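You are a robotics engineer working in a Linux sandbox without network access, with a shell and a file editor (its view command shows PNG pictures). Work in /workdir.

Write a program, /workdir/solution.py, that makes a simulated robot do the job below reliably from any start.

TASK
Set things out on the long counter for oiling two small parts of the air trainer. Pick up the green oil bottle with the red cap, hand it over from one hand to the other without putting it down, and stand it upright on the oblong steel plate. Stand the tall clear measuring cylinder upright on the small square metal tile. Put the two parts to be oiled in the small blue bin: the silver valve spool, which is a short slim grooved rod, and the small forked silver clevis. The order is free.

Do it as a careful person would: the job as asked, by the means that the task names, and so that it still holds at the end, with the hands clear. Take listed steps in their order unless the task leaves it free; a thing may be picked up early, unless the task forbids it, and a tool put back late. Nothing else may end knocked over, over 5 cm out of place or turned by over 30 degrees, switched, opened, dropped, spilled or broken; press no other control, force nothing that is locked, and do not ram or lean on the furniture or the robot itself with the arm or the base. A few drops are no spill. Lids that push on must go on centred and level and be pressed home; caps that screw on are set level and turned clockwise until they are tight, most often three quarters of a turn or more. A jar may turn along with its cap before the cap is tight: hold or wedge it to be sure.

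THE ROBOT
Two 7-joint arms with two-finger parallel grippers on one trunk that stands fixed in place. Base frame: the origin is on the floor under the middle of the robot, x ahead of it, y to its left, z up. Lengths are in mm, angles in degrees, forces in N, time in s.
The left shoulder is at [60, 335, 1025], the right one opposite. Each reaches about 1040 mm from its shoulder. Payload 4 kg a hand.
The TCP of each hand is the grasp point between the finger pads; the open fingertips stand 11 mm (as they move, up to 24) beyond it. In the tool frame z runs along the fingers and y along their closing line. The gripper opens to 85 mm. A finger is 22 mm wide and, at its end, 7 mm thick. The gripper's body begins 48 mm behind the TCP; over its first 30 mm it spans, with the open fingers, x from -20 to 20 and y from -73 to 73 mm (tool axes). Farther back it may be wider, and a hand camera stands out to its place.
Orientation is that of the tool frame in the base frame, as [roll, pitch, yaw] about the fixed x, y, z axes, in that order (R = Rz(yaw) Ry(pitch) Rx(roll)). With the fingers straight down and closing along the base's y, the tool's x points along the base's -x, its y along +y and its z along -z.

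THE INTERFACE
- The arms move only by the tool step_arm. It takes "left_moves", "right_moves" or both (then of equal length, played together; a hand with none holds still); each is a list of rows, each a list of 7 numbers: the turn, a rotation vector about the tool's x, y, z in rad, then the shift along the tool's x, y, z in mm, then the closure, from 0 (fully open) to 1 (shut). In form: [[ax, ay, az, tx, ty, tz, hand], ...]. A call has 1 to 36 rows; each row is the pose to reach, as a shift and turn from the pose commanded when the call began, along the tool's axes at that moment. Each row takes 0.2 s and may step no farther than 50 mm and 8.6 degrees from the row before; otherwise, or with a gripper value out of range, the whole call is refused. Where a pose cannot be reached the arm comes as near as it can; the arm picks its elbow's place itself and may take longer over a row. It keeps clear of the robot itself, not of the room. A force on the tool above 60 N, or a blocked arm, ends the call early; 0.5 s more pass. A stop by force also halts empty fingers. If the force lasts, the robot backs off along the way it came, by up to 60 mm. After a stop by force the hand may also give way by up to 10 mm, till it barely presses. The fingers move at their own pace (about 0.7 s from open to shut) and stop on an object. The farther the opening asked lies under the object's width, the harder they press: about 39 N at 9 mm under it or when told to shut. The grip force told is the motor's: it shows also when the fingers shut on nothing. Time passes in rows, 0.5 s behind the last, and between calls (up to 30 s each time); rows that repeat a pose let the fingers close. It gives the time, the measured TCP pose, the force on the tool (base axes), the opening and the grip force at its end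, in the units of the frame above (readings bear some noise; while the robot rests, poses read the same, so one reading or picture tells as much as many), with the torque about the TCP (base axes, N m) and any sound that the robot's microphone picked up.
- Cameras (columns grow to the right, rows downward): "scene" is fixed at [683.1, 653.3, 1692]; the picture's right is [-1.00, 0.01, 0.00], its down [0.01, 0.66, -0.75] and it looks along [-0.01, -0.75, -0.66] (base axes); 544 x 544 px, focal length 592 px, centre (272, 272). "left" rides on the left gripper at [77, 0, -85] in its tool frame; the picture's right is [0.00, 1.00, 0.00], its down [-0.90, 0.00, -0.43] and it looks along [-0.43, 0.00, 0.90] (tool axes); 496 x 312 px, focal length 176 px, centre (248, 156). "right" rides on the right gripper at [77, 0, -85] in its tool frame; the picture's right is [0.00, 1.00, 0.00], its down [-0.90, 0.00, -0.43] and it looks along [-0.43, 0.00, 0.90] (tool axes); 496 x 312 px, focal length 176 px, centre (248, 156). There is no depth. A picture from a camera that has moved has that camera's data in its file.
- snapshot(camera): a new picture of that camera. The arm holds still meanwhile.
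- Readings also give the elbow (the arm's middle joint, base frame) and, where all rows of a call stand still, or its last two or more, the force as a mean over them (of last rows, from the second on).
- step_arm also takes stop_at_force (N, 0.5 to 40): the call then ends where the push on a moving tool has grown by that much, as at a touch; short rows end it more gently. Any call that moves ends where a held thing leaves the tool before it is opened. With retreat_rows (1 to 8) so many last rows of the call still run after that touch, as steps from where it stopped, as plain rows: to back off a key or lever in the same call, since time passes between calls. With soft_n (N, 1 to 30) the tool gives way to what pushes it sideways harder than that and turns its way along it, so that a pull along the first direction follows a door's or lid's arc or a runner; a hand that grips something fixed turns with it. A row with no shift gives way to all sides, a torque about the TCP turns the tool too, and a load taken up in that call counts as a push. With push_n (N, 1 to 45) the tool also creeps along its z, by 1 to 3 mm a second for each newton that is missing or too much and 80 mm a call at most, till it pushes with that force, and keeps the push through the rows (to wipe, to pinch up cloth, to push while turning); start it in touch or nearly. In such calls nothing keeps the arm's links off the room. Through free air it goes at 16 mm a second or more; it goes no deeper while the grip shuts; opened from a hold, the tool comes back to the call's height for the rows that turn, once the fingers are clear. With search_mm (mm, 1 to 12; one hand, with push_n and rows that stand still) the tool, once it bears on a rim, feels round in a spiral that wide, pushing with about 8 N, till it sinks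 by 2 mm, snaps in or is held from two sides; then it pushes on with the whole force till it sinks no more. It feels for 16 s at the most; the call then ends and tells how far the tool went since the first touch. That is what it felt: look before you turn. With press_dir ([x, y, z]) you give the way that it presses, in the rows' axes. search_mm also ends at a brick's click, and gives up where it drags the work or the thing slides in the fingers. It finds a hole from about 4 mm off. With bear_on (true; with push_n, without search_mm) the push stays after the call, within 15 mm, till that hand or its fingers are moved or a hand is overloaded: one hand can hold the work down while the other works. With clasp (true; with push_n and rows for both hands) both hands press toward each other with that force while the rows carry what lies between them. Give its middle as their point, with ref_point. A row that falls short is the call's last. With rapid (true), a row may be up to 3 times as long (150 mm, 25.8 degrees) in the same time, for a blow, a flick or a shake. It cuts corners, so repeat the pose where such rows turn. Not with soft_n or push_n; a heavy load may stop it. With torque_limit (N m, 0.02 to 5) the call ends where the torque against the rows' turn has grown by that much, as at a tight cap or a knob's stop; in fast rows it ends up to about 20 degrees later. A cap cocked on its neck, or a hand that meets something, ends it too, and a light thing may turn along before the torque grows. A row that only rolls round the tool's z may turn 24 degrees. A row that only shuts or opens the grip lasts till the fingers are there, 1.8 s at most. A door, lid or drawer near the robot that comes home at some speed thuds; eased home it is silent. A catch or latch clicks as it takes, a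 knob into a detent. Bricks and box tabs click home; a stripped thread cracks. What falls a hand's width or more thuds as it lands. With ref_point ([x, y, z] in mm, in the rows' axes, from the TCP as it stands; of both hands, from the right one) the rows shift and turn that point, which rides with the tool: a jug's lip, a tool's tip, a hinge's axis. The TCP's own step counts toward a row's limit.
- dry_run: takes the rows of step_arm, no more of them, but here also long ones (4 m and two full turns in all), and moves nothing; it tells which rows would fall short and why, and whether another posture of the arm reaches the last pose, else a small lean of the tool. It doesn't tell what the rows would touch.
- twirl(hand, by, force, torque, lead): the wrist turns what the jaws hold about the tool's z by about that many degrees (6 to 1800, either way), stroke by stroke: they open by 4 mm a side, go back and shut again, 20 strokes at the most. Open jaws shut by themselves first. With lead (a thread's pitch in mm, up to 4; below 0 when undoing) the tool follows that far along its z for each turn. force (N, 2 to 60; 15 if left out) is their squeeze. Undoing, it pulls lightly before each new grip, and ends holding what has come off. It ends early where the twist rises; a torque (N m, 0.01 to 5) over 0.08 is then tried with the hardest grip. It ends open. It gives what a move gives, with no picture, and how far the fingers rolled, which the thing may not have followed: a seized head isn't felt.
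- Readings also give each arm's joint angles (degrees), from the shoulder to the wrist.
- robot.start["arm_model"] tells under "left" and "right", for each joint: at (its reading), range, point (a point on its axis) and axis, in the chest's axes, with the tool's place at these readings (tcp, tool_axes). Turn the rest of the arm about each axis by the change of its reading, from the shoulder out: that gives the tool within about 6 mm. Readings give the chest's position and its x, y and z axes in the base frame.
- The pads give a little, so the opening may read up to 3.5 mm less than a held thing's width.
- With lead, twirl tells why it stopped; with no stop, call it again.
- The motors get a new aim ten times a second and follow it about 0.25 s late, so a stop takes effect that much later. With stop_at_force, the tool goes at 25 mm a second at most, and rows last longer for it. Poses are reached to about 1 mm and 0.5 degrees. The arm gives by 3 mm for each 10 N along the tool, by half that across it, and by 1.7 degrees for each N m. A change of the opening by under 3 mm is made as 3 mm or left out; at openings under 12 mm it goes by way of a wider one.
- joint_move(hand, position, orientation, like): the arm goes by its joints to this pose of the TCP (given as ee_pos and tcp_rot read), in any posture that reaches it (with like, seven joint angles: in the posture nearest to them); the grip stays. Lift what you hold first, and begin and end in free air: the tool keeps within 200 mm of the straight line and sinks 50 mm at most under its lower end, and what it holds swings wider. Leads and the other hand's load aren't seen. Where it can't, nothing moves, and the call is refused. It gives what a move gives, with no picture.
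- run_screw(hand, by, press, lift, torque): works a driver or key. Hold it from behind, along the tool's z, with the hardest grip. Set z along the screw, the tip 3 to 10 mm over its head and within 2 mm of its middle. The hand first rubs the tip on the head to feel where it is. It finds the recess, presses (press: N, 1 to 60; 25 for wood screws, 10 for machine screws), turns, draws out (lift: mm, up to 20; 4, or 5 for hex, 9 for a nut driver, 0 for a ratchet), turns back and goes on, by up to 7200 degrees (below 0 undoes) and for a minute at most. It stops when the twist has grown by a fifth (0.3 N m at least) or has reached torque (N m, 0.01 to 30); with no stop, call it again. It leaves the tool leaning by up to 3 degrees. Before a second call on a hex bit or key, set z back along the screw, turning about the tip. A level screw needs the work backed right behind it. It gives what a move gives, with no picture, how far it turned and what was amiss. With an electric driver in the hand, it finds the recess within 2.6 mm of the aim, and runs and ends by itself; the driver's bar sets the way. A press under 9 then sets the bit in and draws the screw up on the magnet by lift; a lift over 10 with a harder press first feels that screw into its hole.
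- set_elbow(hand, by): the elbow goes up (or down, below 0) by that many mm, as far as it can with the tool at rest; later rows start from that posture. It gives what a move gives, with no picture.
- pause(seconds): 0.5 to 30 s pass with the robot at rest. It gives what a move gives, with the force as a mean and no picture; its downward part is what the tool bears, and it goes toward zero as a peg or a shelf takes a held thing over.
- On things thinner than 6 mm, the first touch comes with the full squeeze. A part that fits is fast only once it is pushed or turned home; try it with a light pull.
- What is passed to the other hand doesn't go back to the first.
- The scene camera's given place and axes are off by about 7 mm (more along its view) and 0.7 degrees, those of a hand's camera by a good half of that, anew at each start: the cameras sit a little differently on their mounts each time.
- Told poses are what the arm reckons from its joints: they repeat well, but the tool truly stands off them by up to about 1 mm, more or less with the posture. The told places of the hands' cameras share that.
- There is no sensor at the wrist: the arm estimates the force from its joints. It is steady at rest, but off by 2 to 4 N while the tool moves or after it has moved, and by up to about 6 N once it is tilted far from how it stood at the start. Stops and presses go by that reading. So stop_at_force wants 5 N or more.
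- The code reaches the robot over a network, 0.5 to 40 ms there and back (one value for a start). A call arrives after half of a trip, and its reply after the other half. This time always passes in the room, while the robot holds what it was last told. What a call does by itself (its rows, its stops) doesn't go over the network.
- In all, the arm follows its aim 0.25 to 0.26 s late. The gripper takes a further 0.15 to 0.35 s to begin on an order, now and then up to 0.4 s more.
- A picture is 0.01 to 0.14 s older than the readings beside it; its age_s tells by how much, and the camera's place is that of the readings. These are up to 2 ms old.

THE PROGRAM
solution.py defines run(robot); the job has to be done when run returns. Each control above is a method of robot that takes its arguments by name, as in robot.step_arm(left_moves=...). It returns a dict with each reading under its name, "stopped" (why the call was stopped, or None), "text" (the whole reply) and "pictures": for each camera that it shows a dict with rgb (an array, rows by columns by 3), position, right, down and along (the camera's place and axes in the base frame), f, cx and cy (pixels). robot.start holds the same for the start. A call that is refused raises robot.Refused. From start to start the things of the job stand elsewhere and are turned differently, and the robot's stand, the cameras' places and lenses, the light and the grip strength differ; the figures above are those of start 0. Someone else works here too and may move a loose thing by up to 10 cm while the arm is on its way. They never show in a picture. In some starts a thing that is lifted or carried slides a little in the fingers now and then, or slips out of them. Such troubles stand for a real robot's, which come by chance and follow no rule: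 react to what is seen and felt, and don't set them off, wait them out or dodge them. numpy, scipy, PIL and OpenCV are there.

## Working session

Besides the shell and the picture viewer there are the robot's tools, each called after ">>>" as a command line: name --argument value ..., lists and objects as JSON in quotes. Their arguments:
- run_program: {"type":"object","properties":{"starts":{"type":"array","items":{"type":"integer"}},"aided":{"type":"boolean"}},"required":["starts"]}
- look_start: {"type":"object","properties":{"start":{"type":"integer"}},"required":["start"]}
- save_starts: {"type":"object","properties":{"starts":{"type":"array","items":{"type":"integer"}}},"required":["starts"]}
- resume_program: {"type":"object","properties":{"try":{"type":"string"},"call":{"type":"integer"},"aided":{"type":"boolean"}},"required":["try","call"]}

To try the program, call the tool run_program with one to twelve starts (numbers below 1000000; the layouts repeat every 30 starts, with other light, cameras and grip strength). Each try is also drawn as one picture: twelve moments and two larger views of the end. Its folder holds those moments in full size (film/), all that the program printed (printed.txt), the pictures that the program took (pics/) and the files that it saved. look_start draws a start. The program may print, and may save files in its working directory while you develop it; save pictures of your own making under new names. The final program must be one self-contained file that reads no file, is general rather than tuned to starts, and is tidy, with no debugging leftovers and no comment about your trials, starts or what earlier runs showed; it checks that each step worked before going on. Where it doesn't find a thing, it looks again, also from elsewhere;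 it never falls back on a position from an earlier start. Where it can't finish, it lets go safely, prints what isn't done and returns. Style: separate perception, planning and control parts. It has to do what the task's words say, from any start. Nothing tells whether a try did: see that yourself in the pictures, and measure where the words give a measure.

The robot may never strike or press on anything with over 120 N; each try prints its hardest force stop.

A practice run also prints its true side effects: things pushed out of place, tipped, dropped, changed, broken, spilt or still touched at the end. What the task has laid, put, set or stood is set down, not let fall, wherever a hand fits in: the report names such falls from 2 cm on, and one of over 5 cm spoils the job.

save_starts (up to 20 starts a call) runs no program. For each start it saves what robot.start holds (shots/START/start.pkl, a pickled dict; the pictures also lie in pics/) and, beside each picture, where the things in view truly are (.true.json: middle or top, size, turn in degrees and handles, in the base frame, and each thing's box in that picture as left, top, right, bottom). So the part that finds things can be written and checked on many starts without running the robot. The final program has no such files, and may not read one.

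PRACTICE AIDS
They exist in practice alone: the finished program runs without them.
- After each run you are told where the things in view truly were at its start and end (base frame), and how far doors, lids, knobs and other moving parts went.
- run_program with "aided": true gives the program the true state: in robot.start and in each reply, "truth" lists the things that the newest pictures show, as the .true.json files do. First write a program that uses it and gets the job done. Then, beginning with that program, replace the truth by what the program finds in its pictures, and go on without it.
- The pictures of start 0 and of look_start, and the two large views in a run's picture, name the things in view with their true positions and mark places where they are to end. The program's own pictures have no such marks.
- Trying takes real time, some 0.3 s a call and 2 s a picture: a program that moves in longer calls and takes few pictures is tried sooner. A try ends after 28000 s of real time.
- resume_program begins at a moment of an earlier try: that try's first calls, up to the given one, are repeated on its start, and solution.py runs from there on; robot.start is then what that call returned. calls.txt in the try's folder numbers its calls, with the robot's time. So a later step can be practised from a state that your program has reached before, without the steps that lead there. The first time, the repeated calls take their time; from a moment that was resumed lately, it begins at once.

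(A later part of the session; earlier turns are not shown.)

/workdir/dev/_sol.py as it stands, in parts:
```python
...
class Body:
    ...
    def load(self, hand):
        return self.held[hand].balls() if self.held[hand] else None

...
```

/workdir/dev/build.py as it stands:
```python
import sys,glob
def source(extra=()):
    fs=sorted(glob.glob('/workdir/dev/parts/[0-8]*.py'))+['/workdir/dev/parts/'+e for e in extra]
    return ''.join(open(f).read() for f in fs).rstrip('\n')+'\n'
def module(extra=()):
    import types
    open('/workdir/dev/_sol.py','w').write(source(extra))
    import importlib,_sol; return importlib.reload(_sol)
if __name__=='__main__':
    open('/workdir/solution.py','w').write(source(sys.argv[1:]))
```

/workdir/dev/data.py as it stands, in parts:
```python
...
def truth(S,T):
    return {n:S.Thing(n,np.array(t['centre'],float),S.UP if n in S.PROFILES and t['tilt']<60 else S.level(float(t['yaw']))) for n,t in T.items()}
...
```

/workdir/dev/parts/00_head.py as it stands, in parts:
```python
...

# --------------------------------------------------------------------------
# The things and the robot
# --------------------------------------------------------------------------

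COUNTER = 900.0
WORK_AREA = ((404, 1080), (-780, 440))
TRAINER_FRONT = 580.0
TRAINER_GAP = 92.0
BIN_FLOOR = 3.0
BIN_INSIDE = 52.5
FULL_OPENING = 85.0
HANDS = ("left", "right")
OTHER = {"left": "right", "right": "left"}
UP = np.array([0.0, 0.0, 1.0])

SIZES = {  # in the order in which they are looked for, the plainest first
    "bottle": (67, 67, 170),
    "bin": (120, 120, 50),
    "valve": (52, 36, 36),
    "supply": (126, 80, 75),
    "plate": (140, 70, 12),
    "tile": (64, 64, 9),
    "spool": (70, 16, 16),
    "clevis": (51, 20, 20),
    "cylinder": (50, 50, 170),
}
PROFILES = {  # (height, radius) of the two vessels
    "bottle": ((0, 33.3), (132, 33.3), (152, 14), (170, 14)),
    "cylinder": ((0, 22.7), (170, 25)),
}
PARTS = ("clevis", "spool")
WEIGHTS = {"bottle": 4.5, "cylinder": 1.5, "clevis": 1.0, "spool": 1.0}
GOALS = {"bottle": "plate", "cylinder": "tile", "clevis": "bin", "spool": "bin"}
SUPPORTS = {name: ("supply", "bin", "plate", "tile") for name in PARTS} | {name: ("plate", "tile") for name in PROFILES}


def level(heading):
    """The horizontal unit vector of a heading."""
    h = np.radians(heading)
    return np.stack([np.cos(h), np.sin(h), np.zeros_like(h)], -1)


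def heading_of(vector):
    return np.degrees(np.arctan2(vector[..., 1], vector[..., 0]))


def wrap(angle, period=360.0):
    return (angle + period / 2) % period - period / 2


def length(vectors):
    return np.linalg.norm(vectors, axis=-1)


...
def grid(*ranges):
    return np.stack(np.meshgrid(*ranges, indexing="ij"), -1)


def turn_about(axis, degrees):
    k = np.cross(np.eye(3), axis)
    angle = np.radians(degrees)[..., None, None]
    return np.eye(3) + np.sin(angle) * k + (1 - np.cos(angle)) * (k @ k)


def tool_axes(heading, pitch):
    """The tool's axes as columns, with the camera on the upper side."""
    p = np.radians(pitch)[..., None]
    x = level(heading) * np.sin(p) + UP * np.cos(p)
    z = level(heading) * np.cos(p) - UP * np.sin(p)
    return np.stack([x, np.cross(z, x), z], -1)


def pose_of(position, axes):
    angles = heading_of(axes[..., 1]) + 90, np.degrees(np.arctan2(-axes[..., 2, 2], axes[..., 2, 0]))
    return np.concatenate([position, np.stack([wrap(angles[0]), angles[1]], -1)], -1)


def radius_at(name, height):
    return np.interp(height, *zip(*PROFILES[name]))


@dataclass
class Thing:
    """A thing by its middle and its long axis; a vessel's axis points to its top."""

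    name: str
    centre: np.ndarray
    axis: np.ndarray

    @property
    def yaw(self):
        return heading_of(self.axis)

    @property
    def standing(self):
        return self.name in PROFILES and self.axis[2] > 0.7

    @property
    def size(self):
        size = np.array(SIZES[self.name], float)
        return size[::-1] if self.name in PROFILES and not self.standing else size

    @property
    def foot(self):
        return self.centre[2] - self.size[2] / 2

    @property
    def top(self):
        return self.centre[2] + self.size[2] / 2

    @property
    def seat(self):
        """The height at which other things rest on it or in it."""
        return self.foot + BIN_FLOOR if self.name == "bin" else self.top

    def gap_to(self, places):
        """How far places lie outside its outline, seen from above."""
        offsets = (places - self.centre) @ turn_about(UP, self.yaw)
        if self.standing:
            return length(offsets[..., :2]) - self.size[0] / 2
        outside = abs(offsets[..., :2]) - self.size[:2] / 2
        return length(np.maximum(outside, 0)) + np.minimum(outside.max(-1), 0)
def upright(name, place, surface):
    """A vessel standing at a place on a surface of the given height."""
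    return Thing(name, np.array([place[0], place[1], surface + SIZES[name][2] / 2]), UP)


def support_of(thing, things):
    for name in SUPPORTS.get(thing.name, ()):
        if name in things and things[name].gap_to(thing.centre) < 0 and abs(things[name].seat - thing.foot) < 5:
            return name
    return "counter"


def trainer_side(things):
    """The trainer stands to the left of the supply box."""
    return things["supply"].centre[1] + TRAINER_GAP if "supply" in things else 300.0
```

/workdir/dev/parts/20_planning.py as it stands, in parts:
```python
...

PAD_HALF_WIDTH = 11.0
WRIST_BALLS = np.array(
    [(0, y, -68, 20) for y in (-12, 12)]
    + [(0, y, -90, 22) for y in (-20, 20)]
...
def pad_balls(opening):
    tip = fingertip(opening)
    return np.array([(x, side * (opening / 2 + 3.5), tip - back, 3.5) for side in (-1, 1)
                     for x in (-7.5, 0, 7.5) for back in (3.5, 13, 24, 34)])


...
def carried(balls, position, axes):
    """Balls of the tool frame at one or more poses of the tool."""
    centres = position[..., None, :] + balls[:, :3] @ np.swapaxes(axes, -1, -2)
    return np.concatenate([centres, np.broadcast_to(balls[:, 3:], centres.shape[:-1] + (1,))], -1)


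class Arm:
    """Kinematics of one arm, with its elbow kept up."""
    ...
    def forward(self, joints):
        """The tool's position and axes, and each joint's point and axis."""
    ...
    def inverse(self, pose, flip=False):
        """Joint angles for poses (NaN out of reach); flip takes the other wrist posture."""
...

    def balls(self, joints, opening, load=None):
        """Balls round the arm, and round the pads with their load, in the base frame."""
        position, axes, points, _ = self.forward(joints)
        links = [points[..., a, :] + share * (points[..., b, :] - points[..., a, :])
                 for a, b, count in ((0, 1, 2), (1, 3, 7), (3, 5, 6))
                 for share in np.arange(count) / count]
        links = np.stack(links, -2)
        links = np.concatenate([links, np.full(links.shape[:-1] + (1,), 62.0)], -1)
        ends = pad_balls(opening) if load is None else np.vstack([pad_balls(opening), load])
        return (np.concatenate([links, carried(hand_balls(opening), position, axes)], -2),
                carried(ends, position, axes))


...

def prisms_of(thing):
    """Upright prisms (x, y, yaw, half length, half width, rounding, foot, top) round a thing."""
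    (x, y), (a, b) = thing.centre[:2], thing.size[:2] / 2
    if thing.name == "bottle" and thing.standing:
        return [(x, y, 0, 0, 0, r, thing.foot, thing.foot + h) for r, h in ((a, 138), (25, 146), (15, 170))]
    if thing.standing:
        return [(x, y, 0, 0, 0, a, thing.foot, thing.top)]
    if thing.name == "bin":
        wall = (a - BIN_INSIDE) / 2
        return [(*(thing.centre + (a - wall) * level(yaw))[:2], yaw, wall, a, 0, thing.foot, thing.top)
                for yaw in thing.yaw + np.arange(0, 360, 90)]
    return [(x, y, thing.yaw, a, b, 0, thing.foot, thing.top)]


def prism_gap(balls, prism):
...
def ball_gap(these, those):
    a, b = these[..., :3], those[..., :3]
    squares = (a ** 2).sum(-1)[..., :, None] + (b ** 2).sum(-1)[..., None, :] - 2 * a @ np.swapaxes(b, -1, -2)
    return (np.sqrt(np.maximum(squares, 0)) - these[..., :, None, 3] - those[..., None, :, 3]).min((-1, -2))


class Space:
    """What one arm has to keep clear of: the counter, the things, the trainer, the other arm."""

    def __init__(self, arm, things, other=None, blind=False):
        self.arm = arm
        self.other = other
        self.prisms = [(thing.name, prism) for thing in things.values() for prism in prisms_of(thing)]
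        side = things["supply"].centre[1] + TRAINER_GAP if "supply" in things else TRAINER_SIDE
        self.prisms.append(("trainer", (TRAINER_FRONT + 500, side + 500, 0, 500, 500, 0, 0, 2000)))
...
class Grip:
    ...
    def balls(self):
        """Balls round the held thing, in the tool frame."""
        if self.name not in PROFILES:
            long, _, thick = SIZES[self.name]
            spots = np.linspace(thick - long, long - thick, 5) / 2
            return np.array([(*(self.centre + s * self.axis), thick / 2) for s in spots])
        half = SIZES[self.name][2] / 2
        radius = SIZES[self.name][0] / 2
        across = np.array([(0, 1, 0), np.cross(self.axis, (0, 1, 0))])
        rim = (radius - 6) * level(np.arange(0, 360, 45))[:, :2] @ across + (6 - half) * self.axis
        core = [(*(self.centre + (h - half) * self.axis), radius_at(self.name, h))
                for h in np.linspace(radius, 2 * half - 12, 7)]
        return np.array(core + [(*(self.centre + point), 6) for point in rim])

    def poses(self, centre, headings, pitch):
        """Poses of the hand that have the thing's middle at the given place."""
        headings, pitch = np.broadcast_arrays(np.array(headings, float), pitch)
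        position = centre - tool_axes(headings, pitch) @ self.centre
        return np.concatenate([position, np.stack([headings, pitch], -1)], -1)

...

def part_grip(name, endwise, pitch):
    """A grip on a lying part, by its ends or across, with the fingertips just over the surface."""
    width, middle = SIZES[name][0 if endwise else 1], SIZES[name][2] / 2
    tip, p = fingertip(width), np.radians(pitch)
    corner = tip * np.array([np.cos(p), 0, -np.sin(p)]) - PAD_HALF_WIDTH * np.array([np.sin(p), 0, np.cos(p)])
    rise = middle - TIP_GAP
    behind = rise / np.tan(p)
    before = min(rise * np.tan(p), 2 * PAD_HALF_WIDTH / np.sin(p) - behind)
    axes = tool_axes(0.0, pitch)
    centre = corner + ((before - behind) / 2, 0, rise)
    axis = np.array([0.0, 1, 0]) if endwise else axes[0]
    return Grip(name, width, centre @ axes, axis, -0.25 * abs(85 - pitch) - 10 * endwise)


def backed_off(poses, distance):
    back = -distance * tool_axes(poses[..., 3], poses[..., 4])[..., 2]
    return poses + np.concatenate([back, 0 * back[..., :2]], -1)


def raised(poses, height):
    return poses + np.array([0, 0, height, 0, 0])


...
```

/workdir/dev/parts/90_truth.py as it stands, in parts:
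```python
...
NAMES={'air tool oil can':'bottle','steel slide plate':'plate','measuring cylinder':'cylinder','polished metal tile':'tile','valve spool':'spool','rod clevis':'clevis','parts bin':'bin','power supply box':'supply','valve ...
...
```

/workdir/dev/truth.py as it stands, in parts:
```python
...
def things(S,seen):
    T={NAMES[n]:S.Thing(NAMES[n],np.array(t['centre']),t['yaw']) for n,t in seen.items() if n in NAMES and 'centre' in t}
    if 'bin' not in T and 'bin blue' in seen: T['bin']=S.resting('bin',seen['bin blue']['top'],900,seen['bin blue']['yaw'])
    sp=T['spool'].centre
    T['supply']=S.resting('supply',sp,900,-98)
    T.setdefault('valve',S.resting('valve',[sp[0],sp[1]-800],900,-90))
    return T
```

```bash
cd /workdir/dev; python3 - <<'E'
s=open('parts/00_head.py').read()
s=s.replace('''    "spool": (70, 16, 16),
    "clevis": (51, 20, 20),
''','''    "clevis": (51, 20, 20),
    "spool": (70, 16, 16),
''')
open('parts/00_head.py','w').write(s)

s=open('parts/20_planning.py').read()
a=s.index("# --------------------------------------------------------------------------\n# Planning: free space")
arms=s[:a]
arms=arms.replace('''    def balls(self, joints, opening, load=None):''','''    def follow(self, joints, poses):
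        """The postures that step_arm runs through along rows of poses: it turns the joints least."""
        track = []
        joints = np.broadcast_to(joints, (len(poses), 7))
        for pose in poses.transpose(1, 0, 2):
            for _ in range(2):
                position, axes, points, hinges = self.forward(joints)
                turn = np.cross(axes, tool_axes(pose[:, 3], pose[:, 4]), axis=1).sum(-1) / 2
                error = np.hstack([(pose[:, :3] - position) / 300, turn])
                rates = np.concatenate([np.cross(hinges, position[:, None] - points) / 300, hinges], -1)
                pull = np.linalg.solve(rates.transpose(0, 2, 1) @ rates + 1e-4 * np.eye(6), error[..., None])
                joints = joints + np.clip(np.degrees(rates @ pull)[..., 0], -20, 20)
            track.append(joints)
        return np.stack(track, 1)

    def moment(self, joints, weight):
        """The moment (N m) of the arm and its load about the shoulder."""
        position, _, points, _ = self.forward(joints)
        elbow, wrist, tcp = (length((p - self.shoulder)[..., :2]) / 1000
                             for p in (points[..., 3, :], points[..., 5, :], position))
        return ARM_WEIGHTS[0] * elbow + ARM_WEIGHTS[1] * wrist + (ARM_WEIGHTS[2] + weight) * tcp

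    def balls(self, joints, opening, load=None):''').replace("PAD_HALF_WIDTH = 11.0\n","PAD_HALF_WIDTH = 11.0\nARM_WEIGHTS = (18.2, 20.4, 11.1)  # the arm's weight as shared out to its elbow, wrist and TCP\n")
arms=arms.replace("np.vstack([pad_balls(opening), load])","np.vstack([pad_balls(opening), load.balls])")
space='''# --------------------------------------------------------------------------
# Planning: free space and paths
# --------------------------------------------------------------------------

TRAVEL_MARGIN = 18.0
HAUL_MARGIN = 12.0
LEAST_MARGIN = 2.5
AMPLE_MARGIN = 35.0
LEAST_SLACK = 5.0
EASY_MOMENT = 31.0
MOST_MOMENT = 34.0
PATH_TRIES = 1500
CARRY_HEIGHTS = (50.0, 75.0, 115.0, 200.0)
SAFE_FROM_EDGE = WORK_AREA[0][0] + 120
FURNITURE = [("post", (-10, 0, 0, 0, 0, 60, 0, 2000)), ("bench end", (1100, -1330, 0, 500, 500, 0, 0, 2000))]
UNSEEN_THINGS = (900, 0, 0, 520, 1000, 0, 0, COUNTER + 182)


''' + s[s.index("def prisms_of"):s.index("class Space:")] + '''def between(start, goal, step, turn=4.0):
    """Poses at even steps of at most so many mm and degrees, up to the goal."""
    count = max(1, int(np.ceil(max(length((goal - start)[:3]) / step, length((goal - start)[3:]) / turn))))
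    return np.linspace(start, goal, count + 1)[1:]


class Space:
    """What one arm has to keep clear of: the counter, the things, the furniture, the other arm."""

    def __init__(self, arm, things, other=None, blind=False):
        self.arm = arm
        self.things = things
        self.other = other
        self.prisms = [(thing.name, prism) for thing in things.values() for prism in prisms_of(thing)] + FURNITURE
        self.prisms.append(("trainer", (TRAINER_FRONT + 500, trainer_side(things) + 500, 0, 500, 500, 0, 0, 2000)))
        if blind:
            self.prisms.append(("unseen", UNSEEN_THINGS))

    def outward(self, place):
        return heading_of(place[..., :3] - self.arm.shoulder)

    def clearance(self, joints, opening, load=None, touch=()):
        """The least gap in each posture. The pads and their load may meet what touch names."""
        body, ends = self.arm.balls(joints, opening, load)
        whole = np.concatenate([body, ends], -2)
        above = (body if "counter" in touch else whole)[..., 2:, :]
        gaps = [(above[..., 2] - above[..., 3]).min(-1) - COUNTER]
        gaps += [prism_gap(body if name in touch else whole, prism) for name, prism in self.prisms]
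        if self.other is not None:
            gaps.append(ball_gap(whole, self.other))
        return np.min(gaps, 0)

    def ground_gap(self, places, but=()):
        """How far places lie from the nearest thing, seen from above."""
        gaps = [thing.gap_to(places) for name, thing in self.things.items() if name not in but]
        return np.min(gaps + [np.full(places.shape[:-1], 1000.0)], 0)

    def rate(self, poses, opening, load=None, touch=(), ample=AMPLE_MARGIN):
        """How roomy and easy each row of poses is, at its worst; -inf where it can't be done."""
        joints = self.arm.inverse(poses)
        slack = self.arm.slack(joints)
        moment = self.arm.moment(np.nan_to_num(joints), WEIGHTS[load.name] if load else 0.0)
        able = (slack.min((-1, -2)) > LEAST_SLACK) & (moment.max(-1) < MOST_MOMENT)
        scores = np.full(len(poses), -np.inf)
        if able.any():
            joints = joints[able]
            gap = self.clearance(joints, opening, load, touch).min(-1)
            strain = 0.6 * np.maximum(22 - slack[able], 0).sum(-1) + 8 * np.maximum(moment[able] - EASY_MOMENT, 0)
            strain += 5 * abs(np.sin(np.radians(joints[..., 4])) * np.sin(np.radians(joints[..., 5])))
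            room = AMPLE_MARGIN * (2 * np.sqrt(np.clip(gap / ample, 0, 1)) - 1)
            scores[able] = np.where(gap > LEAST_MARGIN, room - strain.max(-1), -np.inf)
        return scores

    def spare_room(self, joints, opening, load, margin):
        """The room to spare along tracks of postures; near a tight end less than the margin is asked."""
        gaps, track = self.clearance(joints, opening, load), self.arm.forward(joints)[0]
        asked = [gaps[..., end] - 1.5 + 0.15 * np.maximum(length(track - track[..., end, :]) - 80, 0)
                 for end in (slice(1), slice(-1, None))]
        return (gaps - np.minimum(np.minimum(*asked), margin)).min(-1)

    def way_points(self, start, goal):
        """Poses above, beside and nearer the shoulder than both ends of a move and its middle."""
        poses = []
        for pose in pose_of(*self.arm.forward(np.array([start, (start + goal) / 2, goal]))[:2]):
            point, heading, pitch, outward = pose[:3], pose[3], pose[4], self.outward(pose)
            for rise, back in product((0, 50, 110, 180, 250), (0, 90, 220)):
                place = point + rise * UP - back * level(outward)
                poses.append([*place, heading, pitch])
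                if rise > 100:
                    poses.append([*place, outward, np.clip(pitch, 20, 55)])
            for rise, back, pan in product((30, 160), (60, 220), (-18, 18)):
                spoke = turn_about(UP, pan) @ (point - self.arm.shoulder - back * level(outward))
                poses.append([*(self.arm.shoulder + spoke + rise * UP), heading + pan, pitch])
        return np.array(poses)

    def passable(self, a, b, opening):
        """Whether the straight joint move from a to b is free, and is one that joint_move accepts."""
        shares = np.linspace(0, 1, 4 + int(abs(b - a).max() / 1.5))[:, None]
        joints = a + shares * (b - a)
        track = self.arm.forward(joints)[0]
        stray = length(track - track[0] - shares * (track[-1] - track[0])).max()
        sag = min(track[0, 2], track[-1, 2]) - track[:, 2].min()
        return stray < 130 and sag < 35 and self.spare_room(joints, opening, None, TRAVEL_MARGIN) > 0

    def path(self, start, pose, opening, barred=()):
        """For an empty hand: poses with their postures, joined by free joint moves; None without a way."""
        goal = self.arm.inverse(pose)
        if self.arm.slack(goal).min() < 1:
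            return None
        vias = self.way_points(start, goal)
        poses = np.vstack([pose, pose, vias, vias])
        nodes = np.vstack([start, goal, self.arm.inverse(vias), self.arm.inverse(vias, flip=True)])
        keep = (self.arm.slack(nodes).min(-1) > LEAST_SLACK) & (abs(nodes[:, 4]) < 125)
        keep[keep] = self.clearance(nodes[keep], opening) > TRAVEL_MARGIN
        keep[:2] = True
        poses, nodes = poses[keep], nodes[keep]
        position = self.arm.forward(nodes)[0]
        costs = 60 + length(position - position[:, None]) + 2 * abs(nodes - nodes[:, None]).max(-1)
        for joints in barred:
            costs[0, abs(nodes - joints).max(-1) < 3] = 0
        checked = set()
        for _ in range(PATH_TRIES):
            total, before = dijkstra(costs, indices=0, return_predecessors=True)
            if np.isinf(total[1]):
                return None
            route = [1]
            while route[0] != 0:
                route.insert(0, before[route[0]])
            for i, j in zip(route, route[1:]):
                if (i, j) not in checked and not self.passable(nodes[i], nodes[j], opening):
                    costs[i, j] = costs[j, i] = 0
                    break
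                checked.add((i, j))
            else:
                return [(poses[i], nodes[i]) for i in route[1:]]
        return None

    def routes(self, start, goal, grip):
        """The corners of ways that rise to a height, bend once and come down at the goal."""
        first, last = self.outward(start), self.outward(goal)
        goal = goal.copy()
        goal[3] = start[3] + wrap(last - first) + wrap(goal[3] - last) - wrap(start[3] - first)
        aside = np.array([*level(heading_of(goal - start) + 90), 0, 0])
        hang = max(grip.hang(start[4]), grip.hang(goal[4]))
        routes = []
        for height, share, offset, turn in product(
                CARRY_HEIGHTS, (0.25, 0.5, 0.75), (0, -40, 40, -85, 85, -145, 145, -220, 220), (0, -25, 25)):
            via = start + share * (goal - start) + offset * aside + (0, 0, 0, turn, 0)
            route = np.array([start, start, via, goal, goal])
            route[1:4, 2] = np.maximum(route[1:4, 2] - (6, 1000, 6), COUNTER + height + hang - 6) + 6
            routes.append(route)
        return np.array(routes)

    def haul(self, joints, start, goal, grip, support):
        """The corners of a free way for a load: low and over bare counter if it can be; None without a way."""
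        routes = self.routes(start, goal, grip)
        tracks = np.concatenate([np.linspace(routes[:, i], routes[:, i + 1], count, False, axis=1)
                                 for i, count in enumerate((3, 12, 12, 3))] + [routes[:, 4:]], 1)
        legs = np.diff(routes, axis=1)
        costs = (length(legs[..., :3]) + 0.5 * abs(legs[..., 2]) + 1.5 * length(legs[..., 3:])).sum(-1)
        ground = self.ground_gap(tracks[..., :3], [support]) - grip.width / 2
        costs += 12 * np.clip(np.minimum(ground[:, [0, -1]].min(-1), 20) - ground.min(-1), 0, 25)
        costs += 5 * np.maximum(min(start[0], goal[0], SAFE_FROM_EDGE) - tracks[..., 0].min(-1), 0)
        for batch in np.array_split(np.argsort(costs), 14):
            postures = self.arm.follow(joints, tracks[batch])
            room = self.spare_room(postures, grip.width, grip, HAUL_MARGIN)
            missed = length(self.arm.forward(postures)[0] - tracks[batch, :, :3]).max(-1)
            able = (room > 0) & (missed < 12) & (self.arm.slack(postures)[:, 3:].min((-1, -2)) > 1)
            able &= self.arm.moment(postures, WEIGHTS[grip.name])[:, 3:].max(-1) < MOST_MOMENT + 0.5
            if able.any():
                return routes[batch[np.where(able, costs[batch] - 3 * np.minimum(room, 12), np.inf).argmin()]]
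        return None


'''
grips='''# --------------------------------------------------------------------------
# Planning: grips and the order of the work
# --------------------------------------------------------------------------

APPROACH = 85.0
LIFT = 28.0
OVER_BIN = 75.0
TIP_GAP = 2.0
HIGH_GRIPS = {"bottle": 88.0, "cylinder": 95.0}
LOW_GRIP = 38.0
HIGHEST_HOLD = {"bottle": 116.0, "cylinder": 150.0}
PLATE_LEEWAY = 20.0
PARKED = {"left": np.array([360.0, 380, 1230, -15, 55]), "right": np.array([350.0, -500, 1230, 10, 55])}


@dataclass
class Grip:
    """How a hand holds a thing: the thing's middle and long axis in the tool frame."""

    name: str
    width: float
    centre: np.ndarray
    axis: np.ndarray
    merit: float = 0.0

    @property
    def opening(self):
        """The opening with which the fingers come and go."""
        return min(FULL_OPENING, self.width + (35 if self.name in PROFILES else 24))

    @property
    def upright_pitch(self):
        return np.degrees(np.arctan2(-self.axis[2], self.axis[0]))

    @property
    def height(self):
        """How far over a vessel's foot the pads hold it."""
        return SIZES[self.name][2] / 2 - self.centre @ self.axis

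    @property
    def endwise(self):
        return abs(self.axis[1]) > 0.7

    @cached_property
    def balls(self):
''' + s[s.index('        """Balls round the held thing'):s.index("    def poses(self, centre")] + '''    def hang(self, pitch):
        """How far the load or the fingertips reach below the TCP."""
        ends = carried(np.vstack([pad_balls(self.width), self.balls]), np.zeros(3), tool_axes(0.0, pitch))
        return (ends[:, 3] - ends[:, 2]).max()

    def poses(self, centre, headings, pitch):
        """Poses of the hand that have the thing's middle at the given place."""
        headings, pitch = np.broadcast_arrays(np.array(headings, float), pitch)
        position = centre - tool_axes(headings, pitch) @ self.centre
        return np.concatenate([position, np.stack([headings, pitch], -1)], -1)

    def thing_at(self, position, axes):
        """The held thing, with the tool at that pose."""
        return Thing(self.name, position + axes @ self.centre, axes @ self.axis)


def vessel_grip(name, height, pitch):
    """A grip round an upright vessel, at a height over its foot."""
    axes = tool_axes(0.0, pitch)
    centre = (SIZES[name][2] / 2 - height) * UP + (1 if name == "bottle" else 4, 0, 0)
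    return Grip(name, 2 * radius_at(name, height), centre @ axes, UP @ axes, 0.3 * (pitch - 30))


''' + s[s.index("def part_grip"):s.index("@dataclass\nclass Choice")] + '''@dataclass
class Choice:
    """A rated way to take or leave a thing. A take may name a receiver, or a place other than the goal."""

    score: float = -np.inf
    hand: str = None
    grip: Grip = None
    pose: np.ndarray = None
    receiver: "Choice" = None
    aside: Thing = None

    def __bool__(self):
        return bool(np.isfinite(self.score))


def best(choices):
    return max(choices, key=lambda choice: choice.score, default=Choice())


def jointly(*scores):
    """The score of steps that all have to work: mostly that of the worst."""
    return min(scores) + 0.1 * (np.mean(scores) - min(scores)) if np.isfinite(min(scores)) else -np.inf


def in_place(name, things, slack=1.0):
    """Whether a thing is seen to rest well on or in its goal."""
    thing, goal = things.get(name), things.get(GOALS[name])
    if thing is None or goal is None:
        return False
    offset = abs((thing.centre - goal.centre) @ turn_about(UP, goal.yaw))[:2]
    if name in PARTS:
        return offset.max() < BIN_INSIDE and thing.centre[2] < goal.top
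    allowed = 10 * slack + np.array([PLATE_LEEWAY * (name == "bottle"), 0])
    return thing.standing and support_of(thing, things) == goal.name and (offset < allowed).all()


@dataclass
class Planner:
    """Chooses hands, grips and poses. Once the bottle is handed over, only its keeper takes it."""

    arms: dict
    things: dict
    keeper: str = None
    failures: tuple = ()

    def having(self, *things):
        return replace(self, things={**self.things, **{thing.name: thing for thing in things}})

    def space(self, hand, without=None, other=None):
        return Space(self.arms[hand], {n: t for n, t in self.things.items() if n != without}, other)

    def hands_for(self, name):
        return (self.keeper,) if name == "bottle" and self.keeper else HANDS

    def shunned(self, hand, poses):
        """A penalty for poses like those that have failed before."""
        return sum(25.0 * (length(np.concatenate([(poses - pose)[..., :3], wrap((poses - pose)[..., 3:])], -1)) < 20)
                   for failed_hand, pose in self.failures if failed_hand == hand)

    def choose(self, hand, grip, thing, poses, merits=0.0, other=None):
        """The best of some poses at a thing, for coming or going empty and for rising or sinking with it."""
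        space, touch = self.space(hand, thing.name, other), ("counter", support_of(thing, self.things))
        empty = np.stack([backed_off(poses, share * APPROACH) for share in (0, 0.3, 0.65, 1)], 1)
        loaded = np.stack([poses, raised(poses, LIFT * (other is None))], 1)
        scores = self.space(hand, thing.name).rate(loaded, grip.width, grip, touch)
        able = np.isfinite(scores)
        if able.any():
            scores[able] = np.minimum(scores[able], space.rate(empty[able], grip.opening, touch=touch))
        scores += grip.merit + merits - self.shunned(hand, poses)
        return Choice(scores.max(), hand, grip, poses[scores.argmax()])

    # Ways to take and to leave things

    def stand(self, hand, grip, thing, heading=None, other=None):
        """The best pose at which a grip meets an upright vessel, near a heading if one is given."""
        headings = self.space(hand).outward(thing.centre) + np.arange(-90, 91, 7.5)
        merits = 0.0 if heading is None else -0.12 * abs(wrap(headings - heading))
        return self.choose(hand, grip, thing, grip.poses(thing.centre, headings, grip.upright_pitch), merits, other)

    def on_goal(self, name, along=0.0):
        goal = self.things[GOALS[name]]
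        return upright(name, goal.centre + along * goal.axis, goal.top)

    def onto_goal(self, hand, grip, heading=None):
        """The best pose for standing a vessel on its goal; on the plate a little nearer if that is far."""
        choices = [self.stand(hand, grip, self.on_goal(grip.name), heading)]
        if grip.name == "bottle" and choices[0].score < 5:
            plate = self.things["plate"]
            nearer = np.sign((self.arms[hand].shoulder - plate.centre) @ plate.axis)
            for along in (PLATE_LEEWAY / 2, PLATE_LEEWAY):
                choice = self.stand(hand, grip, self.on_goal("bottle", nearer * along), heading)
                choices.append(replace(choice, score=choice.score - 0.3 * along))
        return best(choices)

    def into_bin(self, hand, grip, heading=None):
        """The best pose at which to let a part go in the bin: low, and leaving room for the other."""
        box = self.things["bin"]
        alone = not any(in_place(name, self.things) for name in PARTS if name != grip.name)
        pitches = (90, 75, 60) if grip.endwise else (np.degrees(np.arctan2(abs(grip.axis[0]), abs(grip.axis[2]))),)
        options, merits = [], []
        for turn, pitch, aside, ahead in product(range(0, 360, 45), pitches, range(-24, 25, 8), (0, 14)):
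            along, across = level(box.yaw + turn + np.array([0, 90]))
            if not (grip.endwise and ahead):
                shift = aside * along if grip.endwise else aside * across + ahead * along
                pose = grip.poses(box.centre + shift, box.yaw + turn, pitch)
                pose[2] = box.seat + grip.hang(pitch)
                options.append(pose)
                merits.append(0.7 * alone * min(abs(aside), 16))
        options = np.array(options)
        merits = merits - self.shunned(hand, options)
        if heading is not None:
            outward = self.space(hand).outward(box.centre)
            merits = merits - 0.08 * abs(wrap(options[:, 3] - outward) - wrap(heading - outward))
        choice = Choice()
        for drop in (0, 6, 11, 16, 24):
            if choice.score < AMPLE_MARGIN - 1.5 * drop:
                rows = np.stack([raised(options, height) for height in (drop, 25, 45, OVER_BIN)], 1)
                scores = self.space(hand, grip.name).rate(rows, grip.width + 6, grip, ("counter",), 8.0)
                scores += merits - 1.5 * drop
                choice = best([choice, Choice(scores.max(), hand, grip, rows[scores.argmax(), 0])])
        return choice

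    def put_aside(self, hand, grip, pose):
        """The nearest pose at which a load can be left on bare counter."""
        space = self.space(hand)
        pitch = grip.upright_pitch if grip.name in PROFILES else pose[4]
        radius = (SIZES[grip.name][0] + 1) / 2
        choice = Choice()
        for distance, direction in [(0, 0), *product((30, 60, 100, 160), range(0, 360, 45))]:
            place = pose[:3] + tool_axes(pose[3], pose[4]) @ grip.centre + distance * level(direction)
            place[2] = COUNTER + SIZES[grip.name][2] / 2
            bare = space.ground_gap(place) > radius + min(distance / 2, 15)
            if bare and place[0] > min(pose[0] - 10, SAFE_FROM_EDGE) and choice.score < 25 - 0.5 * distance:
                headings = np.append(pose[3], space.outward(place) + np.arange(-60, 61, 20))
                merits = -0.5 * distance - 0.3 * np.minimum(abs(wrap(headings - pose[3])), 60)
                poses = grip.poses(place, headings, pitch)
                choice = best([choice, self.choose(hand, grip, Thing(grip.name, place, UP), poses, merits)])
        return choice

    # Whole transfers

    def part_transfer(self, name):
        part, plans = self.things[name], []
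        for hand in HANDS:
            takes = []
            for endwise, pitch in product((False, True), (90, 80, 70, 60, 50, 42)):
                grip = part_grip(name, endwise, pitch)
                poses = grip.poses(part.centre, part.yaw + 90 * endwise + np.array([0, 180]), pitch)
                takes.append(self.choose(hand, grip, part, poses))
            for take in sorted(filter(None, takes), key=lambda choice: -choice.score)[:3]:
                if take.score > best(plans).score - 3:
                    leave = self.into_bin(hand, take.grip)
                    plans.append(replace(take, score=jointly(take.score, 10 + leave.score)))
        return best(plans)

    def vessel_transfer(self, name, aside=None):
        """One hand moves a standing vessel onto its goal, or to a place aside."""
        plans = []
        for hand, pitch in product(self.hands_for(name), (10, 18, 25, 32)):
            grip = vessel_grip(name, HIGH_GRIPS[name], pitch)
            take = self.stand(hand, grip, self.things[name])
            if take:
                leave = self.stand(hand, grip, aside) if aside else self.onto_goal(hand, grip)
                plans.append(replace(take, score=jointly(take.score, leave.score), aside=aside))
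        return best(plans)

    def bottle_transfer(self):
        """One hand takes the bottle high or low; the other takes it over there where it is free."""
        high = [vessel_grip("bottle", HIGH_GRIPS["bottle"], pitch) for pitch in (8, 15, 22)]
        low = [vessel_grip("bottle", LOW_GRIP, pitch) for pitch in (10, 15, 20)]
        plans = []
        for giver, (first, second) in product(HANDS, ((high, low), (low, high))):
            take = best(self.stand(giver, grip, self.things["bottle"]) for grip in first)
            if take:
                leave = best(self.onto_goal(OTHER[giver], grip) for grip in second)
                plans.append(replace(take, score=jointly(take.score, leave.score), receiver=leave))
        return best(plans)

    def righting(self, name):
        """One hand takes a lying vessel from above, to stand it up nearby."""
        vessel, plans = self.things[name], []
        for hand, height, pitch in product(self.hands_for(name), (80, 60, 100), (4, 12, 20)):
            grip = vessel_grip(name, height, pitch)
            poses = grip.poses(vessel.centre, [vessel.yaw], pitch + 90)
            take = self.choose(hand, grip, vessel, poses, -0.2 * abs(height - 80))
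            plans.append(replace(take, aside=vessel))
        return best(plans)

    def transfer(self, name):
        if name in PARTS:
            return self.part_transfer(name)
        if not self.things[name].standing:
            return self.righting(name)
        return self.bottle_transfer() if name == "bottle" and not self.keeper else self.vessel_transfer(name)

    def meeting(self, take):
        """The pose in which the giver offers the bottle: low, over bare counter and on its way."""
        giver, receiver = take, take.receiver
        places = grid(np.arange(520.0, 821, 60), np.arange(-420, 241, 60), (0, 60, 140)).reshape(-1, 3)
        costs = 0.25 * places[:, 2] + 0.03 * sum(length((places - side.pose[:3])[:, :2]) for side in (giver, receiver))
        costs += 0.6 * np.clip(60 - self.space(giver.hand, "bottle").ground_gap(places), 0, 40)
        places[:, 2] += COUNTER + CARRY_HEIGHTS[0] + SIZES["bottle"][2] / 2
        sides = []
        for side in (giver, receiver):
            headings = (-1 if side.hand == "left" else 1) * np.array([20, 35, 50, 65, 80])
            poses = side.grip.poses(places[:, None], headings + np.zeros((len(places), 1)), side.grip.upright_pitch)
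            rows = np.stack([poses, backed_off(poses, APPROACH)], -2).reshape(-1, 2, 5)
            space = self.space(side.hand, "bottle")
            scores = np.minimum(space.rate(rows, FULL_OPENING), space.rate(rows[:, :1], side.grip.width, side.grip))
            sides.append((poses, scores.reshape(poses.shape[:2]) - self.shunned(side.hand, poses)))
        (gives, give_scores), (takes, take_scores) = sides
        scores = np.minimum(give_scores[:, :, None], take_scores[:, None, :]) - costs[:, None, None]
        scores -= 0.4 * np.maximum(110 - abs(gives[:, :, None, 3] - takes[:, None, :, 3]), 0)
        for index in np.argsort(-scores, axis=None)[:80]:
            place, i, j = np.unravel_index(index, scores.shape)
            if np.isfinite(scores[place, i, j]):
                pair = [np.vstack(self.arms[hand].balls(self.arms[hand].inverse(pose), FULL_OPENING))
                        for hand, pose in ((giver.hand, gives[place, i]), (receiver.hand, takes[place, j]))]
                if ball_gap(*pair) > 10:
                    return Choice(scores[place, i, j], giver.hand, giver.grip, gives[place, i])
        return Choice()

    # The order

    def best_order(self, names):
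        """The open transfers as choices, in the order whose worst step is best."""
        known = {}

        def steps(order):
            for i, name in enumerate(order):
                moved = tuple(sorted(set(order[:i]) & set(PROFILES)))
                if (name, moved) not in known:
                    known[name, moved] = self.having(*map(self.on_goal, moved)).transfer(name)
                yield name, known[name, moved]

        def rating(order):
            scores = np.maximum([choice.score for _, choice in steps(order)], -1000)
            rolls_about = set(PARTS) <= set(order) and order.index("spool") < order.index("clevis")
            return scores.mean() + min(scores.min(), 20) - 3 * rolls_about

        return dict(steps(max(permutations(names), key=rating)))

    def making_way(self, name):
        """A vessel's move to a free place after which a transfer that can't be done now can be done."""
        plans = []
        places = grid(np.arange(530.0, 831, 75), np.arange(-490, 211, 70), [COUNTER]).reshape(-1, 3)
        for vessel in (self.things[other] for other in PROFILES if other in self.things):
            out_of_reach = upright(vessel.name, (5000, 0), COUNTER)
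            if not vessel.standing or not (vessel.name == name or self.having(out_of_reach).transfer(name)):
                continue
            free = places[self.space("left", vessel.name).ground_gap(places) > 65]
            for place in free[np.argsort(length(free - vessel.centre))]:
                after = self.having(upright(vessel.name, place, COUNTER))
                score = after.transfer(name).score
                if score > best(plans).score and GOALS[vessel.name] in self.things:
                    move = self.vessel_transfer(vessel.name, after.things[vessel.name])
                    plans.append(replace(move, score=min(move.score, score, after.transfer(vessel.name).score)))
                if best(plans).score > 12:
                    break
        return best(plans)

    def next_take(self, names):
        """What to take next, and how."""
        steps = self.best_order(names)
        for name, choice in steps.items():
            if not choice and not self.transfer(name):
                move = self.making_way(name)
                if move:
                    return move
        return next(filter(None, map(self.transfer, steps)), Choice())


'''
open('parts/20_planning.py','w').write(arms+space+grips)
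E
cat > t_plan.py <<'E'
import build,truth,time,sys,numpy as np
S=build.module(); np.set_printoptions(precision=0,suppress=True,linewidth=200)
def setup(s):
    d,seen=truth.load(s); T={}
    for n,t in seen.items():
        if n in truth.NAMES and 'centre' in t: T[truth.NAMES[n]]=S.Thing(truth.NAMES[n],np.array(t['centre'],float),S.UP if truth.NAMES[n] in S.PROFILES else S.level(float(t['yaw'])))
    if 'bin' not in T and 'bin blue' in seen: T['bin']=S.Thing('bin',np.array([*seen['bin blue']['top'][:2],925.]),S.level(float(seen['bin blue']['yaw'])))
    sp=T['spool'].centre
    T['supply']=S.Thing('supply',np.array([*sp[:2],937.5]),S.level(-98.))
    T.setdefault('valve',S.Thing('valve',np.array([sp[0],sp[1]-800,918]),S.level(-90.)))
    return {h:S.Arm(d['arm_model'][h],np.array(d['chest position'])) for h in S.HANDS},T
def one(s):
    arms,T=setup(s); P=S.Planner(arms,T); todo=list(S.GOALS); out=f'{s}: '; t0=time.time()
    parked={h:np.vstack(arms[h].balls(arms[h].inverse(S.PARKED[h]),85)) for h in S.HANDS}
    def haul(h,g,a,b,sup):
        sp=P.space(h,g.name,parked[S.OTHER[h]]); q=arms[h].inverse(a); t=time.time(); r=sp.haul(q,a,b,g,sup)
        if r is None: return ' NOHAUL'
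        tr=np.vstack([S.between(x,y,15) for x,y in zip(r,r[1:])]); Q=arms[h].follow(q,tr[None])[0]
        return ' [%.0fmm z%.0f j3 %.0f]'%(S.length(np.diff(r[:,:3],axis=0)).sum(),r[2,2]-g.hang(b[4])-900,Q[-1,2])
    while todo:
        c=P.next_take(todo)
        if not c: out+=' STUCK '+str(todo); break
        n=c.grip.name; h=c.hand; g=c.grip; out+=f' | {n[:3]} {h[0]} {c.score:.0f}'; a=S.raised(c.pose,50 if n in S.PROFILES else 28)
        if c.aside: l=P.stand(h,g,c.aside); out+=' ASIDE %s'%c.aside.centre[:2]+haul(h,g,a,S.raised(l.pose,50),None); P=P.having(c.aside); continue
        if c.receiver:
            m=P.meeting(c); out+=' h%.0f meet %.0f %s'%(g.height,m.score,m.pose)+haul(h,g,a,m.pose,None)
            b=g.thing_at(m.pose[:3],S.tool_axes(*m.pose[3:])); ob=np.vstack(arms[h].balls(arms[h].inverse(m.pose),g.width)); h=S.OTHER[h]; g=c.receiver.grip
            r=P.stand(h,g,b,other=ob); out+=' rec %.0f %.0f'%(r.score,r.pose[3]); a=r.pose
        if n in S.PROFILES: l=P.onto_goal(h,g,a[3]); out+=haul(h,g,a,S.raised(l.pose,38),S.GOALS[n])
        else: l=P.into_bin(h,g,a[3]); out+=' drop %.0f'%(l.pose[2]-903-g.hang(l.pose[4]))+haul(h,g,a,S.raised(l.pose,75),'bin')
        th=g.thing_at(l.pose[:3],S.tool_axes(*l.pose[3:]))
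        if n in S.PARTS: th=S.Thing(n,np.array([*th.centre[:2],903+S.SIZES[n][2]/2]),S.level(th.yaw))
        P=P.having(th); todo.remove(n)
    return out+' %.0fs'%(time.time()-t0)
if __name__=='__main__':
    from multiprocessing import Pool
    with Pool(2) as p:
        for o in p.imap(one,[int(a) for a in sys.argv[1:]] or range(20)): print(o)
E
export OMP_NUM_THREADS=1 OPENBLAS_NUM_THREADS=1; time python3 t_plan.py
```

```text
multiprocessing.pool.RemoteTraceback: 
"""
Traceback (most recent call last):
  File "/workdir/dev/t_plan.py", line 21, in one
    c=P.next_take(todo)
  File "/workdir/dev/_sol.py", line 1270, in next_take
    steps = self.best_order(names)
  File "/workdir/dev/_sol.py", line 1247, in best_order
    return dict(steps(max(permutations(names), key=rating)))
                      ~~~^^^^^^^^^^^^^^^^^^^^^^^^^^^^^^^^^
  File "/workdir/dev/_sol.py", line 1243, in rating
    scores = np.maximum([choice.score for _, choice in steps(order)], -1000)
                                                       ~~~~~^^^^^^^
  File "/workdir/dev/_sol.py", line 1239, in steps
    known[name, moved] = self.having(*map(self.on_goal, moved)).transfer(name)
                         ~~~~~~~~~~~~~~~~~~~~~~~~~~~~~~~~~~~~~~~~~~~~~~~^^^^^^
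  File "/workdir/dev/_sol.py", line 1197, in transfer
    return self.part_transfer(name)
           ~~~~~~~~~~~~~~~~~~^^^^^^
  File "/workdir/dev/_sol.py", line 1158, in part_transfer
    leave = self.into_bin(hand, take.grip)
  File "/workdir/dev/_sol.py", line 1116, in into_bin
    merits = merits - self.shunned(hand, options)
             ~~~~~~~^~~~~~~~~~~~~~~~~~~~~~~~~~~~~
TypeError: unsupported operand type(s) for -: 'list' and 'int'
"""

The above exception was the direct cause of the following exception:

Traceback (most recent call last):
  File "/workdir/dev/t_plan.py", line 38, in <module>
    for o in p.imap(one,[int(a) for a in sys.argv[1:]] or range(20)): print(o)
             ~~~~~~^^^^^^^^^^^^^^^^^^^^^^^^^^^^^^^^^^^^^^^^^^^^^^^^^
TypeError: unsupported operand type(s) for -: 'list' and 'int'

real	0m1.667s
user	0m1.579s
sys	0m0.207s
```

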